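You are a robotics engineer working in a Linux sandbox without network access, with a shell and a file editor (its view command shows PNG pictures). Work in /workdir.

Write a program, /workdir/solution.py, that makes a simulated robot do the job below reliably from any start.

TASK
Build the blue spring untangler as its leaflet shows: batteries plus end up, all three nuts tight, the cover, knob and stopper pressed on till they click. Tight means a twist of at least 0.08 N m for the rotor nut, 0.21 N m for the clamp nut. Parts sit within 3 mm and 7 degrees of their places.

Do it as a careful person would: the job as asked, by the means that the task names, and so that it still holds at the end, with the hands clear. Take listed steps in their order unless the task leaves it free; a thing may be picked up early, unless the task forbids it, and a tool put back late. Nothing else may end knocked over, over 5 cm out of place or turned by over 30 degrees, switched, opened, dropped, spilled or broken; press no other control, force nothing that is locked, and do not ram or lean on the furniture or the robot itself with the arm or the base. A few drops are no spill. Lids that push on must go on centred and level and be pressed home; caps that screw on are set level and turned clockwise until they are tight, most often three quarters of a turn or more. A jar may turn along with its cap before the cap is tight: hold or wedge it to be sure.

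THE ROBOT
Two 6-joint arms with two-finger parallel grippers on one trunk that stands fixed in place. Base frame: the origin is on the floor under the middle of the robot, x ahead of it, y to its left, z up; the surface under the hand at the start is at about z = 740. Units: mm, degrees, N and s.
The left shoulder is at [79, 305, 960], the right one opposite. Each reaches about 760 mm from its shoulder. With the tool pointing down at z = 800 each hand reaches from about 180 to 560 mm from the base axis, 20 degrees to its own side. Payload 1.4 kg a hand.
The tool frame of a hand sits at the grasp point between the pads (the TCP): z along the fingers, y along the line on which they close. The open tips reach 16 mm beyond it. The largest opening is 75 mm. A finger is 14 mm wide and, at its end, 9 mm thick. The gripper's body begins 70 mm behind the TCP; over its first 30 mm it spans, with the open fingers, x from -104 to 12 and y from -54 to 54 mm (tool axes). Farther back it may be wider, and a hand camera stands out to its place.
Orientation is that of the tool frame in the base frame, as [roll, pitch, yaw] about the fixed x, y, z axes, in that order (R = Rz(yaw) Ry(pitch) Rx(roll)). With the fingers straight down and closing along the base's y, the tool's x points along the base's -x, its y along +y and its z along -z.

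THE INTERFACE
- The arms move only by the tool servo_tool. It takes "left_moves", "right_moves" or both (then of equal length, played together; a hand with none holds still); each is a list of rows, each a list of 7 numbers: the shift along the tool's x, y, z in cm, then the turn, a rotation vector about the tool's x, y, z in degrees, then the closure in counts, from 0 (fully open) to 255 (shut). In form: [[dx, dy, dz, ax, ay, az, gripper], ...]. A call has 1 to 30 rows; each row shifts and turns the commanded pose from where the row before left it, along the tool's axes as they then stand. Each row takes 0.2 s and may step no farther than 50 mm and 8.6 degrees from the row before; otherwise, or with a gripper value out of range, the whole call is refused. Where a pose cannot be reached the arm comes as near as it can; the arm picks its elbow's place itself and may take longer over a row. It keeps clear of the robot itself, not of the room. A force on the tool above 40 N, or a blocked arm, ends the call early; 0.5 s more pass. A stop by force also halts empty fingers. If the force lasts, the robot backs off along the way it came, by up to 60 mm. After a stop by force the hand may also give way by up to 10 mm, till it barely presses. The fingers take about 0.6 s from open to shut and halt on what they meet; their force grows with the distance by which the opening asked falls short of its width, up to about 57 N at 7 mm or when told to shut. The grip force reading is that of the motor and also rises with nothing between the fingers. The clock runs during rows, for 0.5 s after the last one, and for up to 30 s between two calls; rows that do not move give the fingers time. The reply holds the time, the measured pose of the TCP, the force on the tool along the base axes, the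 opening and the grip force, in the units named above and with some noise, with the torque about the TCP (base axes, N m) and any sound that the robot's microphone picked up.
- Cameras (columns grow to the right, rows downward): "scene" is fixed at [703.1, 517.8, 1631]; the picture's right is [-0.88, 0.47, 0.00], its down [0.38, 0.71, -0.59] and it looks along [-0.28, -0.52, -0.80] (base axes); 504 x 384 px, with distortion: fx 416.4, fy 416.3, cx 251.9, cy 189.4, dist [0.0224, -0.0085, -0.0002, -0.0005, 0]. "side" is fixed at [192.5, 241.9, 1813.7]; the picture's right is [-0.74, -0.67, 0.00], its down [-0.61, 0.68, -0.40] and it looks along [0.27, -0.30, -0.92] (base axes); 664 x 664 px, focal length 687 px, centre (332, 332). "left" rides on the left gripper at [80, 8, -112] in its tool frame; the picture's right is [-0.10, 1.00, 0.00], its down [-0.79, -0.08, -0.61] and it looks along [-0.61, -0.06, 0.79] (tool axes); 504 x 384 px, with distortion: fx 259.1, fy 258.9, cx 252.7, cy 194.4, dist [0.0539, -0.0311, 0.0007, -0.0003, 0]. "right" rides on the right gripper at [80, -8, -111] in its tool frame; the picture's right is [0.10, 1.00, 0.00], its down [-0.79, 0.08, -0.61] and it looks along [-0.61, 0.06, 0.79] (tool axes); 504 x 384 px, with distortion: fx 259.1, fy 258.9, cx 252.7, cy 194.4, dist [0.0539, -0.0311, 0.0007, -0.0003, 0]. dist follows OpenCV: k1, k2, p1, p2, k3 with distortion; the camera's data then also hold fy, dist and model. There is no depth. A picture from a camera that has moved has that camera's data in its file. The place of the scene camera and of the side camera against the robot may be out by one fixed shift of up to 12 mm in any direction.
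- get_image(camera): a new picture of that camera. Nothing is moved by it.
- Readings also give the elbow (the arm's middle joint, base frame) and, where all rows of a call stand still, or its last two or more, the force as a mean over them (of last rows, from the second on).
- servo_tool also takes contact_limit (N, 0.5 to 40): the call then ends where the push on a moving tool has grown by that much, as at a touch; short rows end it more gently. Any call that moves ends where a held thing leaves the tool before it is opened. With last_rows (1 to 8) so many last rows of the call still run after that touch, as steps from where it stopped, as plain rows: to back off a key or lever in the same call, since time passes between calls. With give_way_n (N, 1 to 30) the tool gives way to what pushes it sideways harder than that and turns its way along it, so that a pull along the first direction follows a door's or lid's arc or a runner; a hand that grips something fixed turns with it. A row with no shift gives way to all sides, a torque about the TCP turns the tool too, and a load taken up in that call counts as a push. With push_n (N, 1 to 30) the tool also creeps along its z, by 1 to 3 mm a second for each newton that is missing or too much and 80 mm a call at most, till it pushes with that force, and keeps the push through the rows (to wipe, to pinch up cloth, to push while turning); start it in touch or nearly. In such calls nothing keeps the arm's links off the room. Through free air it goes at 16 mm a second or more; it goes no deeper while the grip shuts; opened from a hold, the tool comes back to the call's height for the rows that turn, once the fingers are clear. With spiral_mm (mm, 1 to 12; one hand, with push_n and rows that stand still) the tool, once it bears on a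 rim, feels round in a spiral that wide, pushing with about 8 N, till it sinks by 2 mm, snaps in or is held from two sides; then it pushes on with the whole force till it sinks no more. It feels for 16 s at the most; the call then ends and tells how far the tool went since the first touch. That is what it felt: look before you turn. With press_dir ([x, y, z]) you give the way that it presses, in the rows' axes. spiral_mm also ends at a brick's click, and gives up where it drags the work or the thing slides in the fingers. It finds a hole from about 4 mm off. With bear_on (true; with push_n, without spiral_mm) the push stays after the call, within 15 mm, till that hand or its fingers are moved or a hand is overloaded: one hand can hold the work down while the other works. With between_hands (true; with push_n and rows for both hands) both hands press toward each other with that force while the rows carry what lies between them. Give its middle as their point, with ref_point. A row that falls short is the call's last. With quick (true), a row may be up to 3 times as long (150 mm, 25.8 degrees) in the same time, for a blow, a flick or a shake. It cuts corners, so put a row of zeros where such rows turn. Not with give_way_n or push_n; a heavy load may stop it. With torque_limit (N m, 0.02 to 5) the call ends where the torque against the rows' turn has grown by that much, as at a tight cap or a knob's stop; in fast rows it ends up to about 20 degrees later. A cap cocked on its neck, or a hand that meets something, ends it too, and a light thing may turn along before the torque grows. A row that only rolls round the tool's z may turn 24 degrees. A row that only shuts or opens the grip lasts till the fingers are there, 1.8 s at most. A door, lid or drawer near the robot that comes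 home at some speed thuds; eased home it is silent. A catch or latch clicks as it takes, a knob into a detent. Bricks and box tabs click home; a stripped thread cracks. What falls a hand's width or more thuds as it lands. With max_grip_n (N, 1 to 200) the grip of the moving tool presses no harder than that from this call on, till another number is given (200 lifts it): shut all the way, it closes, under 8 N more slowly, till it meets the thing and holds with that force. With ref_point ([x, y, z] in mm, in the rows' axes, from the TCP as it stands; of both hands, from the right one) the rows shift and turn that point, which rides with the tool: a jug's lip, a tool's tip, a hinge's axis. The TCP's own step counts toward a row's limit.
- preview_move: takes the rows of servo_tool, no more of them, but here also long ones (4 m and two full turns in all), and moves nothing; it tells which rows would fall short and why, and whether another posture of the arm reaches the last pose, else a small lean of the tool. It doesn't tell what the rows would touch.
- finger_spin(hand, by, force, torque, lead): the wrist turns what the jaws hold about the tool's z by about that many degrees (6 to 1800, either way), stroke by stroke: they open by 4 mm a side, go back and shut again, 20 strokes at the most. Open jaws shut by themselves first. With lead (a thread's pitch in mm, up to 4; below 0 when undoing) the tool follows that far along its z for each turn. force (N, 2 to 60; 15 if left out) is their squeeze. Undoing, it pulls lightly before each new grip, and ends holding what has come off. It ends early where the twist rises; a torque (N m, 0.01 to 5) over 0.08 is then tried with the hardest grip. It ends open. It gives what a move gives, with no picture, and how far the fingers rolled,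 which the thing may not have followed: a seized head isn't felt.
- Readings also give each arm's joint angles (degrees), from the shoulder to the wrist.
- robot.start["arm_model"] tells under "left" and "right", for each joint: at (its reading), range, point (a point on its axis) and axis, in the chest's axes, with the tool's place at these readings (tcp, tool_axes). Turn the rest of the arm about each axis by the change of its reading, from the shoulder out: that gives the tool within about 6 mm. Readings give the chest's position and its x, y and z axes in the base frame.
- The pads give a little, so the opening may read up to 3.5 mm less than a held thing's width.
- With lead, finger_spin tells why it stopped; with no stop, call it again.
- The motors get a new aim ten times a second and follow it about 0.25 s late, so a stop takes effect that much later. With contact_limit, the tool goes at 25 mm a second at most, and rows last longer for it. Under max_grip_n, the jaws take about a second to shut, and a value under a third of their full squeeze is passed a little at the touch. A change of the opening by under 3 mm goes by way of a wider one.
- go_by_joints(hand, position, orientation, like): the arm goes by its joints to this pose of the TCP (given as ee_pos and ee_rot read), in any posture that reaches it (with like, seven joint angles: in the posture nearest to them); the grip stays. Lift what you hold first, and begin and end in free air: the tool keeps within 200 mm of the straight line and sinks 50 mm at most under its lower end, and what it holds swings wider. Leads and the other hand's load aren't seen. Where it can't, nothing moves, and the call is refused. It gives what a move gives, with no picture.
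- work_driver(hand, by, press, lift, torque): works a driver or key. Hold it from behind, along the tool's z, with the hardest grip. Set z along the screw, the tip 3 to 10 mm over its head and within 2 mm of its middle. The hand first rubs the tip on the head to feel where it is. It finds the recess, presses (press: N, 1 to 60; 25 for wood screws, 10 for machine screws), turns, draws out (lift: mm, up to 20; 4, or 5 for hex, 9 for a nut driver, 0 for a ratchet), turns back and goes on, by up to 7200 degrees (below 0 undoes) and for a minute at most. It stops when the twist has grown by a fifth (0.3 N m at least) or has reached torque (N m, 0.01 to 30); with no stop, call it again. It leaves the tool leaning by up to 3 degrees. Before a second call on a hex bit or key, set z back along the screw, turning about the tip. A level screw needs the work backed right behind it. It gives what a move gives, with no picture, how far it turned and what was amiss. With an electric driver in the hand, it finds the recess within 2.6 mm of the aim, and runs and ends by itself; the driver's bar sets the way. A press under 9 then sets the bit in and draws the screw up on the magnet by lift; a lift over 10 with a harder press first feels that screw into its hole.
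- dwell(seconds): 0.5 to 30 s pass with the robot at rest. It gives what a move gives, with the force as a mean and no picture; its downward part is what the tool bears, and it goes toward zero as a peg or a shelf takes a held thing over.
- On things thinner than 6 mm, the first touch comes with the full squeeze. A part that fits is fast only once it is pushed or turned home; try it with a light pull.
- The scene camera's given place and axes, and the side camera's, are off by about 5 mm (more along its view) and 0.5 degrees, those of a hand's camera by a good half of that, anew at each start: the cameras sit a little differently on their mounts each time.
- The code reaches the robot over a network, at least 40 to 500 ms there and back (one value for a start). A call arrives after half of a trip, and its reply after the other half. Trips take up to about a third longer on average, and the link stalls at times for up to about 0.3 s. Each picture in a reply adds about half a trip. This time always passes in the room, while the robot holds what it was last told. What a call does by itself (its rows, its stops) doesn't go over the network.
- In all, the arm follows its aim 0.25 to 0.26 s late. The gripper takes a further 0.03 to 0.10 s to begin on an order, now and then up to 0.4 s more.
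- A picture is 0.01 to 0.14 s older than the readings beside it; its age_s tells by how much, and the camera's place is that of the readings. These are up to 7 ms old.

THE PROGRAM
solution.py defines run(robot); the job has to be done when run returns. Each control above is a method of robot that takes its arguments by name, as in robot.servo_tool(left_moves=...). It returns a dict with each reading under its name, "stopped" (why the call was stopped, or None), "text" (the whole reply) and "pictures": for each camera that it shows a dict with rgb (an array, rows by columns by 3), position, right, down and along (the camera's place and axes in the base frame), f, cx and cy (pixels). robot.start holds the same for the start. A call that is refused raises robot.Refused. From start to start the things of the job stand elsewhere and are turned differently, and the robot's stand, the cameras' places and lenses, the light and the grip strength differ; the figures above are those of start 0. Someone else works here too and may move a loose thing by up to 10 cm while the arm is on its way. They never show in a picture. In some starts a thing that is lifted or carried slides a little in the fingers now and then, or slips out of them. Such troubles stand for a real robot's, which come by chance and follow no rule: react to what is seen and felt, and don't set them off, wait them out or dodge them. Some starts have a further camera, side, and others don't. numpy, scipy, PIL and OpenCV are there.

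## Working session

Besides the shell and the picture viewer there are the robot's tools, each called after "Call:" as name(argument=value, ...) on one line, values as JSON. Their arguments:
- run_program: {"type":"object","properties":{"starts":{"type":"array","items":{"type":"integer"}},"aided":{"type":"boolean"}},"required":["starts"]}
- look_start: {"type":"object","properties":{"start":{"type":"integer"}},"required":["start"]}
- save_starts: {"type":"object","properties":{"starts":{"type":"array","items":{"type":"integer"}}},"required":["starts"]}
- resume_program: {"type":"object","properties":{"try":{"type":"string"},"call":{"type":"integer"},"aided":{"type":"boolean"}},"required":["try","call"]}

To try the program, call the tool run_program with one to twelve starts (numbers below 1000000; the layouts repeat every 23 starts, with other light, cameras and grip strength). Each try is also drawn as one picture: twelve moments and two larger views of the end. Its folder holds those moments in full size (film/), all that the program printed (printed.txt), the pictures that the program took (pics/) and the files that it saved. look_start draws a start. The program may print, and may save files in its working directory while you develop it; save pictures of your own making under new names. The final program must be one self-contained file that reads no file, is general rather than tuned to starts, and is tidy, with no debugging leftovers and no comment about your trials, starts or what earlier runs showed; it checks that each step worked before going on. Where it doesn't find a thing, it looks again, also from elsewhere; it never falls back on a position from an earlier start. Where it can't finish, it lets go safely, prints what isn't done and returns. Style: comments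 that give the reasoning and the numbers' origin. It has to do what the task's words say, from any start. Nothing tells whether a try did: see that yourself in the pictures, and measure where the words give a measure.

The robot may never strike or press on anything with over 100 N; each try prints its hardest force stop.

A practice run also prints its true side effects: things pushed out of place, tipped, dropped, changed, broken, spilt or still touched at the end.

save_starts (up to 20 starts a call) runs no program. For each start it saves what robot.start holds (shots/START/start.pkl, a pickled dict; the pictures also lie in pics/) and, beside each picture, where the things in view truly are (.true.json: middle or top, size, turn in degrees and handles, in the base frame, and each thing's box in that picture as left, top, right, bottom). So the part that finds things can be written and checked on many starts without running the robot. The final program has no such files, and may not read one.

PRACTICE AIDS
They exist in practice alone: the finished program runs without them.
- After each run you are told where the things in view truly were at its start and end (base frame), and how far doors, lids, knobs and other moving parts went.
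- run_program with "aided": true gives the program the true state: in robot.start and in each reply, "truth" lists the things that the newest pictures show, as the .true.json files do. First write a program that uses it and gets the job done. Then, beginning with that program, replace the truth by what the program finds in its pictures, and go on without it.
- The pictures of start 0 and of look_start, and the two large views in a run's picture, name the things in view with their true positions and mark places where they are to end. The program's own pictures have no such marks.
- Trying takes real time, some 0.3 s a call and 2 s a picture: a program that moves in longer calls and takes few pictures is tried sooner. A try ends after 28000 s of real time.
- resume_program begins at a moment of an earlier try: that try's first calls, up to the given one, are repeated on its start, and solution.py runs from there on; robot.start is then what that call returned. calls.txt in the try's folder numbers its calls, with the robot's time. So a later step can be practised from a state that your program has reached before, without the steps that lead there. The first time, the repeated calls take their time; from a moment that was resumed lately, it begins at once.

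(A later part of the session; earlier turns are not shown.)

```bash
cd /workdir && cp -r src src_017 && cat r1.py lib.py p1.py && grep -h "part BAD" runs/01[67]_*/log.txt | sed -e 's/sd \[[^]]*\]//' -e 's/  */ /g' | cut -c1-170 | awk '$9>19' | head -70
```

```text
from lib import *
import time
j=state('runs/017_start98/state_0131_end.pkl')
L,R=j.arms; print(L.q,R.q)
p=[p for p in j.parts if p.kind is ROTOR][0]; print(p.T[:3,3])
j0=state('runs/017_start98/state_0125_rotor.pkl')
j.focus=None
o,c,f=j.plan(p,j.steps[5]); print(c.cost,f)
T=c.start@c.reach; j.attend(p,1,1); L.opening=c.opening
q0=L.joints(up(RISE)@T); way=j.way_up(L,q0); print(np.array(way))
gap=j.clearance(L,R.q); print([round(gap(q),1) for q in way])
out=j.way_up(L,L.q); print('out',np.array(out),[round(gap(q),1) for q in out])
t=time.time(); print(j.route(L,out[-1],way[-1],30),time.time()-t)
for q in np.linspace(out[-1],way[-1],12): print(q,round(gap(q),1))
import glob,json,pickle,sys
for f in sorted(glob.glob('/workdir/src/*.py')): exec(open(f).read())
np.set_printoptions(precision=1,suppress=True,linewidth=200)
def loads(path):
    out=[]
    with open(path,'rb') as f:
        while True:
            try: out.append(pickle.load(f))
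            except EOFError: return out
def pictures(run):
    return sorted(glob.glob(f'/workdir/runs/{run}/pics/*.png'))
def picture(path):
    d=json.load(open(path[:-4]+'.json')); d['rgb']=cv2.imread(path)[...,::-1].copy(); return d
def records(run):
    """per picture: dict(view with .place, call, hand, focus, width, q)"""
    P=[p for p in pictures(run) if not p.split('/')[-1].startswith('000')]; out={}
    for call,pic,hand,name,good,place,focus,width,q in loads(f'/workdir/runs/{run}/views.pkl'):
        out[pic]=dict(call=call,pic=pic,hand=hand,place=place,focus=focus,width=width,q=q,path=P[pic-1],good=good,name=name)
    return [out[k] for k in sorted(out)]
def viewof(r):
    v=View(picture(r['path'])); v.place=r['place']; v.T=up(740)@v.place; return v
def lens(run,hand):
    d=picture(f'/workdir/runs/{run}/pics/000_{hand}.png'); return None
def crop(v,mesh,T,S=260,pad=8,others=None,both=True):
    uv=v.pixel(move(T,mesh.V));c=(uv.min(0)+uv.max(0))/2;r=np.ptp(uv,axis=0).max()/2+pad;k=S/2/r
    M=np.array([[-k,0,S/2+k*c[0]],[0,-k,S/2+k*c[1]]]);im=cv2.warpAffine((255*(v.rgb/255.)**.65).astype('uint8')[...,::-1].copy(),M,(S,S),flags=cv2.INTER_CUBIC);o=im.copy()
    e=Edges(v,mesh,T,others,1.5)
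    for p,w in zip(v.pixel(move(T,e.P))@M[:,:2].T+M[:,2],e.sign): cv2.circle(o,tuple((p*16).astype(int)),12,(0,255,0) if w==0 else (0,0,255),-1,cv2.LINE_AA,4)
    return np.hstack([im,o]) if both else o
def sheet(ims,n):
    ims=ims+[ims[0]*0]*(-len(ims)%n);cv2.imwrite('/workdir/v/a.png',np.vstack([np.hstack(ims[i:i+n]) for i in range(0,len(ims),n)]))
LENS={'left':pose(np.c_[[-.10,1,0],[-.79,-.08,-.61],[-.61,-.06,.79]],[80,8,-112]),'right':pose(np.c_[[.10,1,0],[-.79,.08,-.61],[-.61,.06,.79]],[80,-8,-111])}
for h in LENS:
    u,_,w=np.linalg.svd(LENS[h][:3,:3]); LENS[h][:3,:3]=u@w
def state(path):
    class Loader(pickle.Unpickler):
        def persistent_load(s,p): return None if p=='robot' else globals()[p[6:]] if p.startswith('class ') else {k.name:k for k in globals().values() if isinstance(k,Kind)}[p]
    return Loader(open(path,'rb')).load()[0]
def rebuilt(j,run,calls=None):
    """prepared views for these calls, with job j's base"""
    out=[]
    for r in records(run):
        if calls is None or r['call'] in calls:
            v=View(picture(r['path'])); v.T=j.belief.base()@r['place']; a=j.arms[r['hand']=='right']; a.q,a.width=r['q'],r['width']
            o=j.other(a); keep=o.q; o.q=j.parking(o)
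            v.arm,v.q,v.call=a,r['q'],r['call']; out.append(j.prepare(v)); o.q=keep
    return out
import sys,time,pickle
for f in ('1_geometry','2_shapes','5_planner'): exec(open(f'src/{f}.py').read())
np.set_printoptions(precision=1,suppress=True,linewidth=170)
L=pickle.load(open('layouts.pkl','rb'))
KN={'battery cell':CELL,'beater peg':PEG,'spacer ring':SPACER,'beater rotor':ROTOR,'untangler drum':DRUM,'outlet chute':SLIDE,'spring cup':BIN,'drum plate':PLATE,'feed hopper':HOPPER,'battery cover':COVER,'speed knob':DIAL,'rotor nut':ROTOR_NUT,'clamp nut':CLAMP_NUT}
def true_base(s):
    x,y=L[s][0][:2,3];return shift(535.4 if x<560 else 585.4,round((y-8-54.5)/50)*50+54.5,740)
def true_pose(t):
    k=KN[t['name']];R=Rz(t['yaw']+(0 if k is CLAMP_NUT else 90))
    if t['tilt']>10: return shift(*t['centre'][:2],740)@R@k.rests[1]
    return shift(*t['centre'][:2],t['foot_top_z'][0])@R
class A:
    def __init__(s,side): s.side=side
    def joints(s,T): return backward(s.side,T)
class Bf:
    def __init__(s,B): s.B=B
    def base(s): return s.B
def desc(c):
    T=c.start@c.G;U=c.end@c.G;f=lambda T:f"{bearing(-T[:3,0]+T[:3,2]*0):.0f}/{math.degrees(math.asin(-T[2,0])):.0f}"
    return f"{'LR'[c.arm.side<0]} {c.cost:.0f} {f(T)}>{f(U)}"
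if __name__=='__main__':
  for s in [int(a) for a in sys.argv[1:]] or range(23):
    B=true_base(s);b=Bench(Bf(B),[A(1),A(-1)]);t0=time.time()
    b.parts=[Part(KN[t['name']],inv(B)@true_pose(t)) for t in L[s][1]];b.parts.append(Part(STOPPER,shift(-250,-400,0)));out=[]
    def do(p,c):
        p.T=inv(B)@c.end
        if lean(p.T)<10: p.T=shift(*p.T[:3,3])@Rz(bearing(p.T[:,0]))
    for k in range(4):
        p=b.hemmed_in()
        if p is None: break
        c=b.aside(p,b.obstacles(p));out.append(f'early {p.kind.name} '+(desc(c) if c else 'NONE'))
        if c is None: break
        do(p,c)
    for st in b.steps:
        p=min([p for p in b.parts if p.kind is st.kind and not p.fitted],key=lambda p:lean(p.T));txt=[]
        for k in range(5):
            o,c,final=b.plan(p,st)
            if c is None: txt.append(f'NONE at {p.T[:2,3]} r={min(norm((B@p.T)[:2,3]-shoulder(x)[:2]) for x in (1,-1)):.0f}');break
            txt.append(('' if o is p else o.kind.name+' ')+desc(c)+('' if np.allclose(c.G,c.reach) else ' skew%.0f'%np.degrees(norm(untwist(inv(c.G)@c.reach)[3:]))));do(o,c)
            if final: break
        p.T=b.seat(st);p.fitted=True;st.part=p
        if len(txt)>1 or c is None or c.cost>12: out.append(f"{st.kind.name}: "+' | '.join(txt))
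    print(s,B[:2,3],f'{time.time()-t0:.0f}s','; '.join(out),flush=True)
```

```bash
cd /workdir && grep -H "part BAD" runs/01[4567]_*/log.txt | sed -e 's/sd \[[^]]*\]//' -e 's/  */ /g' -e 's/runs.//' -e 's/.log.txt//' | cut -c1-180 | grep -v " n [0-9] \| n 1[0-9] " | head -70
```

```text
014_start46: 87 260s r part BAD sh 0.58 pr 0.53 n 253 d 151 dx [-0. -0. -0.4 -0.3 -0.1 0.3] -> [ 0.6 -1.1 81.4] lean 0.1 yaw -0.1 | err [ 1. -0.6 0.3] true tilt 0 yaw -169
014_start46: 87 260s r part BAD sh 0.62 pr 0.57 n 252 d 151 dx [ 0.4 -0.2 -0.6 -1. -0.2 0.7] -> [ 0.6 -1.1 81.4] lean 0.1 yaw -0.1 | err [ 1. -0.6 0.3] true tilt 0 yaw -169
014_start46: 93 280s r part BAD sh 0.64 pr 0.57 n 253 d 150 dx [ 0. -0.2 -0.3 -0.9 -0.2 0.7] -> [-1.5 -1.1 80. ] lean 0.4 yaw -0.1 | err [ 1. -0.6 -0.1] true tilt 1 yaw -170
014_start48: 48 159s l part BAD sh 0.58 pr 0.53 n 24 d 290 dx [-0. 0.4 -0. 0.1 0. 0. ] -> [-0.9 -0.3 94.2] lean 0.2 yaw -69.9 | err [ 0.5 -0.8 0.2] true tilt 0 yaw 2
014_start48: 48 159s l part BAD sh 0.58 pr 0.52 n 24 d 290 dx [ 0. 1. -0.1 1.7 -0. 0. ] -> [-0.9 -0.3 94.2] lean 0.2 yaw -69.9 | err [ 0.5 -0.8 0.2] true tilt 0 yaw 2
014_start48: 75 223s l part BAD sh 0.65 pr 0.56 n 272 d 136 dx [ 9.1 -1. 0.8 -0. -3.7 -0.3] -> [ 77.5 387.6 40.8] lean 0.4 yaw -173.9 | err [-5.1 8.1 -0.3] true tilt 1 yaw 6
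014_start48: 80 239s l part BAD sh 0.64 pr 0.57 n 253 d 145 dx [ 0.1 -0.1 0.1 -0. -0.4 -0.1] -> [ -1.5 2.1 142.5] lean 0.5 yaw 179.8 | err [5.9 4.5 0.4] true tilt 1 yaw 0
014_start48: 80 239s l part BAD sh 0.63 pr 0.56 n 251 d 145 dx [ 0.1 -0.1 0.1 -0.1 -0.4 -0.1] -> [ -1.5 2.1 142.5] lean 0.5 yaw 179.8 | err [5.9 4.5 0.4] true tilt 1 yaw 0
014_start49: 209 671s r part BAD sh 0.03 pr 0.05 n 402 d 204 dx [ -8.1 -10.7 -1.8 -0. 0. -0.2] -> [ 57.5 -137. 0. ] lean 0.0 yaw -85.7 | err [79.9 24.5 -0.2] true tilt 0 yaw -83
014_start49: 243 771s l part BAD sh 0.57 pr 0.52 n 170 d 287 dx [ 1. -0.3 3.6 0.1 -0.1 -0. ] -> [ 0.7 0.7 96.3] lean 0.1 yaw 0.1 | err [-2.9 -1.7 -2.9] true tilt 0 yaw 0
014_start49: 244 771s r part BAD sh 0.49 pr 0.46 n 411 d 170 dx [-1. -1.9 -3. 0.2 -0.3 0.4] -> [ 7. 3.8 101.9] lean 0.7 yaw 0.1 | err [3.1 1. 2.7] true tilt 0 yaw 0
014_start50: 44 150s l part BAD sh 0.59 pr 0.55 n 274 d 130 dx [-1.4 0.5 -0.4 -0.2 -0.2 -0.1] -> [ 33.4 370.8 37.2] lean 178.6 yaw -74.3 | err [-0.6 4.2 -0. ] true tilt 0 yaw -74
014_start50: 82 254s l part BAD sh 0.62 pr 0.58 n 358 d 127 dx [-0.1 -0.2 0.1 -0.4 -0.2 0.1] -> [-112.7 341.7 37. ] lean 179.0 yaw -79.2 | err [-1.6 3.1 -0.2] true tilt 0 yaw -79
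014_start50: 111 327s l part BAD sh 0.63 pr 0.57 n 303 d 161 dx [ 0.2 0. -0.6 0.2 1.4 -0.1] -> [-90.6 1.4 92.8] lean 0.5 yaw -0.3 | err [-2.1 0.7 3.1] true tilt 3 yaw -180
014_start50: 111 327s l part BAD sh 0.58 pr 0.52 n 303 d 162 dx [ 0.6 0. -1.7 0.2 2.5 0. ] -> [-90.6 1.4 92.8] lean 0.5 yaw -0.3 | err [-2.1 0.7 3.1] true tilt 3 yaw -180
014_start50: 116 340s l part BAD sh 0.64 pr 0.58 n 302 d 162 dx [ 0.7 -0. -1.1 0.3 1.6 0. ] -> [-90.7 2.3 138.5] lean 0.8 yaw -0.3 | err [-1.3 0.6 2.8] true tilt 3 yaw -180
014_start50: 116 340s l part BAD sh 0.65 pr 0.59 n 302 d 162 dx [ 0.7 -0. -1.2 0.4 1.6 0. ] -> [-90.7 2.3 138.5] lean 0.8 yaw -0.3 | err [-1.3 0.6 2.8] true tilt 3 yaw -180
014_start50: 131 393s l part BAD sh 0.65 pr 0.59 n 274 d 179 dx [ 2.7 -1.5 -1.2 -0.1 -1.3 -1.1] -> [-111.1 208.6 36.5] lean 180.0 yaw -0.4 | err [-3.7 1.1 -0.8] true tilt 0 yaw -17
014_start52: 84 266s l part BAD sh 0.61 pr 0.53 n 315 d 159 dx [-0.2 0.1 0.2 -0.1 0.2 -0. ] -> [-91.5 -4.3 93.1] lean 0.7 yaw 179.8 | err [0.8 0.4 0.4] true tilt 1 yaw 179
014_start52: 111 338s l part BAD sh 0.59 pr 0.50 n 314 d 158 dx [-0.1 -0.2 -0.8 -0.3 -0.9 0.1] -> [-90.5 1.2 95.4] lean 0.4 yaw 180.0 | err [ 0. -0.3 1.7] true tilt 2 yaw -180
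014_start52: 151 454s l part BAD sh 0.60 pr 0.53 n 316 d 158 dx [-0.2 0.1 -0.2 -0. -0.1 0. ] -> [-94.3 -0.6 92.4] lean 0.3 yaw 179.7 | err [0. 0. 0.6] true tilt 1 yaw 179
014_start52: 213 620s l part BAD sh 0.64 pr 0.56 n 312 d 159 dx [ 0.1 -0.2 -0.3 0.1 0.3 -0.2] -> [-91.4 -4.6 93.4] lean 0.6 yaw -0.5 | err [0.8 0. 0.7] true tilt 1 yaw 179
014_start52: 255 724s l part BAD sh 0.52 pr 0.45 n 322 d 196 dx [ 4.7 0.3 -1.4 0.2 -7.1 -2.5] -> [-91. 0.1 11.7] lean 0.4 yaw 179.9 | err [ 0.2 -0.4 1. ] true tilt 0 yaw -180
014_start53: 87 255s l part BAD sh 0.55 pr 0.50 n 255 d 144 dx [-0.1 0.4 0.2 -0.7 -0.3 0. ] -> [ 0.4 1.9 91.7] lean 0.1 yaw 0.2 | err [ 2.8 0.4 -0.4] true tilt 2 yaw -180
014_start55: 81 253s l part BAD sh 0.65 pr 0.57 n 317 d 155 dx [ 0.1 -0.1 0.1 0. -0.1 0. ] -> [-90.5 -2.2 89.2] lean 0.9 yaw 0.0 | err [ 0.1 -0.5 0.5] true tilt 1 yaw 0
014_start56: 40 160s l part BAD sh 0.65 pr 0.61 n 333 d 125 dx [ 0.2 0.1 0.4 -0.6 -0. -0. ] -> [-132.6 206.2 81.3] lean 177.7 yaw -95.1 | err [ 1.1 -0.2 0.1] true tilt 0 yaw 84
014_start56: 42 166s l part BAD sh 0.64 pr 0.60 n 329 d 125 dx [ 0.3 0.2 0.3 -0.6 0.1 0.1] -> [-25.3 361.9 81.9] lean 179.6 yaw -94.8 | err [ 1.2 1.3 -0.4] true tilt 2 yaw 85
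014_start56: 42 166s l part BAD sh 0.64 pr 0.60 n 330 d 125 dx [ 0.3 0.2 0.3 -0.6 -0.1 0. ] -> [-25.3 361.9 81.9] lean 179.6 yaw -94.8 | err [ 1.2 1.3 -0.4] true tilt 2 yaw 85
014_start56: 61 222s l part BAD sh 0.61 pr 0.57 n 319 d 155 dx [-0. 0.3 0.1 -0.1 -0.5 -0.2] -> [-30.6 364.5 -0. ] lean 0.8 yaw -94.7 | err [-2.2 0.8 -0.8] true tilt 0 yaw 85
014_start56: 92 304s l part BAD sh 0.64 pr 0.59 n 303 d 155 dx [ 0.2 0.1 0.2 -0. 0.4 -0.2] -> [-90. 1.8 89.9] lean 0.6 yaw 179.6 | err [1.6 0.2 1.1] true tilt 1 yaw -180
014_start56: 92 304s l part BAD sh 0.64 pr 0.58 n 303 d 155 dx [ 0.3 0. 0.3 -0.1 0.4 -0.1] -> [-90. 1.8 89.9] lean 0.6 yaw 179.6 | err [1.6 0.2 1.1] true tilt 1 yaw -180
014_start56: 97 316s l part BAD sh 0.62 pr 0.59 n 305 d 154 dx [ 0.5 0.1 0.4 -0.2 0.6 0. ] -> [-91.4 -1.2 136.1] lean 0.4 yaw 179.4 | err [2.1 0.2 0.4] true tilt 1 yaw -180
014_start56: 97 316s l part BAD sh 0.63 pr 0.60 n 305 d 154 dx [ 0.5 0.1 0.5 -0.3 0.6 0.1] -> [-91.4 -1.2 136.1] lean 0.4 yaw 179.4 | err [2.1 0.2 0.4] true tilt 1 yaw -180
014_start56: 123 405s l part BAD sh 0.62 pr 0.57 n 301 d 154 dx [ 1. 0.6 0.2 -0.1 -1. 0.1] -> [-110.8 198.8 43.4] lean 0.1 yaw 150.7 | err [ 0.6 -0.6 -0.4] true tilt 0 yaw 151
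014_start56: 126 413s l part BAD sh 0.64 pr 0.60 n 302 d 154 dx [-0.6 -0.2 -0.3 -0.2 0.1 -0.1] -> [-89.2 -0.5 94.8] lean 0.4 yaw 179.7 | err [0.4 0. 1. ] true tilt 1 yaw -180
014_start56: 126 413s l part BAD sh 0.64 pr 0.60 n 301 d 154 dx [-0.7 -0.3 -0.4 -0.3 0.1 -0.1] -> [-89.2 -0.5 94.8] lean 0.4 yaw 179.7 | err [0.4 0. 1. ] true tilt 1 yaw -180
014_start56: 133 431s l part BAD sh 0.61 pr 0.57 n 301 d 154 dx [ 0.2 0.3 -0.1 -0. -0.4 0.1] -> [-110.1 196.4 43.9] lean 0.3 yaw 150.4 | err [ 0.4 -1.1 -0.9] true tilt 0 yaw 150
014_start56: 133 431s l part BAD sh 0.61 pr 0.56 n 301 d 154 dx [ 0.2 0.3 -0.1 0. -0.4 0.1] -> [-110.1 196.4 43.9] lean 0.3 yaw 150.4 | err [ 0.4 -1.1 -0.9] true tilt 0 yaw 150
014_start56: 156 505s l part BAD sh 0.64 pr 0.58 n 304 d 153 dx [-0.1 -0.1 0.1 -0. -0.1 -0. ] -> [-112.9 197.2 44.4] lean 0.8 yaw -30.2 | err [-0.3 -0.3 -0.4] true tilt 1 yaw 150
014_start56: 164 529s l part BAD sh 0.59 pr 0.50 n 304 d 154 dx [-0.7 -0.5 -0.1 0. 0.1 0.3] -> [-92. 1.6 22. ] lean 0.3 yaw 0.4 | err [-1.6 -1. 1.2] true tilt 1 yaw -179
014_start56: 164 529s l part BAD sh 0.60 pr 0.52 n 307 d 152 dx [-2.5 0.2 1. 0. -0.4 -0.1] -> [-92. 1.6 22. ] lean 0.3 yaw 0.4 | err [-1.6 -1. 1.2] true tilt 1 yaw -179
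014_start56: 167 533s l part BAD sh 0.58 pr 0.48 n 302 d 155 dx [-2.3 -0.5 -0.3 0.2 0.9 0.8] -> [-87.6 -1.1 20.2] lean 0.5 yaw 0.2 | err [ 0.6 -0.6 0.4] true tilt 1 yaw -180
014_start56: 167 533s l part BAD sh 0.61 pr 0.53 n 308 d 152 dx [-4.7 0.3 1.5 0.1 -0.2 -0.1] -> [-87.6 -1.1 20.2] lean 0.5 yaw 0.2 | err [ 0.6 -0.6 0.4] true tilt 1 yaw -180
014_start56: 171 540s l part BAD sh 0.59 pr 0.50 n 306 d 154 dx [-2.2 -0.4 0.1 0.3 1.3 1. ] -> [-91. -0.3 21.9] lean 0.6 yaw 0.1 | err [ 0.2 -0.8 0.1] true tilt 1 yaw -180
014_start56: 171 540s l part BAD sh 0.63 pr 0.55 n 307 d 151 dx [-4.7 0.2 1.9 0. 0.3 -0.2] -> [-91. -0.3 21.9] lean 0.6 yaw 0.1 | err [ 0.2 -0.8 0.1] true tilt 1 yaw -180
014_start56: 256 767s l part BAD sh 0.62 pr 0.52 n 107 d 287 dx [-0. 0.2 -0.5 -0.2 -0. 0. ] -> [-49.3 -0.4 123.6] lean 0.1 yaw -0.1 | err [1.1 0.2 0.3] true tilt 2 yaw 0
014_start56: 263 780s r part BAD sh 0.64 pr 0.55 n 204 d 159 dx [-0.1 -0.1 0. -0.1 -0.2 -0.1] -> [-49. 0.2 76.3] lean 0.2 yaw 0.4 | err [ 1.4 -1.4 0.1] true tilt 3 yaw 0
014_start56: 263 780s r part BAD sh 0.64 pr 0.56 n 200 d 159 dx [-0.1 -0.1 0.1 -0.1 -0.3 -0.2] -> [-49. 0.2 76.3] lean 0.2 yaw 0.4 | err [ 1.4 -1.4 0.1] true tilt 3 yaw 0
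014_start56: 269 792s r part BAD sh 0.65 pr 0.54 n 200 d 159 dx [-0.1 -0.1 0.1 -0.1 -0.8 -0.3] -> [-48.1 0.5 75.4] lean 0.4 yaw 0.3 | err [ 1.3 -1.1 -0.9] true tilt 2 yaw 0
014_start56: 269 792s r part BAD sh 0.65 pr 0.55 n 202 d 159 dx [-0.3 -0.1 0.3 -0.2 -1.4 -0.3] -> [-48.1 0.5 75.4] lean 0.4 yaw 0.3 | err [ 1.3 -1.1 -0.9] true tilt 2 yaw 0
014_start56: 275 803s r part BAD sh 0.64 pr 0.54 n 200 d 159 dx [-0.1 -0. -0. -0. -0.4 -0.4] -> [-47.5 0.6 75.4] lean 0.9 yaw 0.3 | err [ 0.8 -1. 0.1] true tilt 1 yaw 0
014_start56: 275 803s r part BAD sh 0.63 pr 0.53 n 200 d 159 dx [-0.4 -0.1 -0.1 -0.1 -1.5 -0.5] -> [-47.5 0.6 75.4] lean 0.9 yaw 0.3 | err [ 0.8 -1. 0.1] true tilt 1 yaw 0
014_start56: 284 833s r part BAD sh 0.63 pr 0.55 n 198 d 159 dx [ 0.3 0.1 0.4 0.1 0.7 -0.5] -> [-46.7 0.6 74.8] lean 0.7 yaw 0.3 | err [ 1.6 -1. -0.5] true tilt 1 yaw -1
014_start56: 284 833s r part BAD sh 0.62 pr 0.53 n 200 d 159 dx [-0.5 -0. 0.6 -0.1 -0.8 -0.6] -> [-46.7 0.6 74.8] lean 0.7 yaw 0.3 | err [ 1.6 -1. -0.5] true tilt 1 yaw -1
014_start56: 321 918s r part BAD sh 0.64 pr 0.54 n 200 d 159 dx [-0.8 -0.1 0.1 -0.2 -2.2 -0.1] -> [-47.1 0.5 74.9] lean 0.8 yaw -0.1 | err [ 1.2 -1.1 -0.4] true tilt 0 yaw 0
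014_start57: 207 552s l part BAD sh 0.33 pr 0.26 n 45 d 354 dx [-0.3 0.1 -0. 0. -0. -0. ] -> [ 1. -1.2 90. ] lean 0.2 yaw 89.5 | err [-52.6 66.3 90. ] true tilt 90 yaw 83
014_start57: 208 552s r part BAD sh 0.29 pr 0.25 n 82 d 192 dx [ 0.6 0.9 2.9 -0.2 0. 0. ] -> [ 1. -1.2 90. ] lean 0.2 yaw 89.5 | err [-52.6 66.3 90. ] true tilt 90 yaw 83
014_start57: 283 891s r part BAD sh 0.60 pr 0.52 n 48 d 229 dx [ 0.1 5.1 0.6 -0.3 0.1 0. ] -> [ 56.3 -76.8 8.9] lean 90.0 yaw 92.2 | err [ 0.4 -1.3 -0.1] true tilt 90 yaw 93
016_start76: 146 394s r part BAD sh 0.53 pr 0.42 n 180 d 172 dx [ 0.3 -0.1 0.8 -0. -0.3 -0.1] -> [ -78.7 -366.9 45.2] lean 0.4 yaw -80.0 | err [-1.2 -1.4 -7.1] true tilt 3 yaw -79
016_start76: 146 394s r part BAD sh 0.53 pr 0.43 n 181 d 169 dx [ 2.1 -0.1 3.7 0. -1.9 -0.3] -> [ -78.7 -366.9 45.2] lean 0.4 yaw -80.0 | err [-1.2 -1.4 -7.1] true tilt 3 yaw -79
016_start76: 584 1428s r part BAD sh 0.51 pr 0.44 n 113 d 181 dx [-1.4 -1.8 0.4 -0.6 -0.7 0. ] -> [ 1.6 44. 121.2] lean 1.6 yaw -79.8 | err [ 1.9 -1.7 -2.5] true tilt 0 yaw -71
017_start104: 269 731s l part BAD sh 0.24 pr 0.22 n 96 d 162 dx [ 0.2 -0.2 0.1 0.1 0.5 -0. ] -> [ -0.4 4.5 134.8] lean 1.4 yaw -60.3 | err [ 2. 1.8 -7.2] true tilt 1 yaw 129
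017_start106: 346 1120s l part BAD sh 0.53 pr 0.50 n 141 d 149 dx [-0.1 -0.5 -0.7 0.3 -0.1 -0. ] -> [ 0. -45. 124.4] lean 0.0 yaw 0.0 | err [ 0.4 -0.5 -0.2] true tilt 0 yaw -119
017_start106: 359 1149s l part BAD sh 0.44 pr 0.42 n 130 d 152 dx [-0. -0.4 -0.4 0.2 -0.1 -0. ] -> [ 0. -45. 123.9] lean 0.0 yaw 0.0 | err [ 0.4 -0.5 -0.7] true tilt 0 yaw -119
017_start106: 369 1171s l part BAD sh 0.37 pr 0.34 n 138 d 151 dx [ 0. -0.5 -0.4 0.2 0.2 0. ] -> [ -0. -45. 124.7] lean 0.0 yaw 0.0 | err [ 0.4 -0.5 0.1] true tilt 0 yaw -119
017_start109: 176 561s l part BAD sh 0.55 pr 0.39 n 33 d 304 dx [ 1.2 -0.9 -0.9 -0.1 -0.2 0. ] -> [ -2. -0.2 147.2] lean 0.4 yaw 49.9 | err [-0.5 -1.6 0.2] true tilt 0 yaw 157
017_start109: 176 561s l part BAD sh 0.51 pr 0.37 n 35 d 304 dx [ 1.1 -1.1 -1. 1. 0.8 0. ] -> [ -2. -0.2 147.2] lean 0.4 yaw 49.9 | err [-0.5 -1.6 0.2] true tilt 0 yaw 157
017_start113: 250 746s l part BAD sh 0.49 pr 0.46 n 313 d 170 dx [-1. 2. 0.7 -0.1 0.5 -0.4] -> [106.1 289.4 0. ] lean 2.9 yaw -177.1 | err [ 0.5 1. -0.7] true tilt 0 yaw -177
017_start92: 81 276s l part BAD sh 0.00 pr 0.04 n 101 d 213 dx [ 0.3 -0.6 -0. 0. 0. -0. ] -> [-28.9 364.8 0. ] lean 0.0 yaw -1.1 | err [-48.5 -32.7 -0. ] true tilt 0 yaw -164
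017_start99: 249 781s l part BAD sh 0.54 pr 0.52 n 146 d 153 dx [ 0.3 -0. -0.1 0. 0.3 -0. ] -> [ 0. 45. 125.1] lean 0.0 yaw -0.0 | err [ 0.4 -0.5 -0.5] true tilt 0 yaw 67
```

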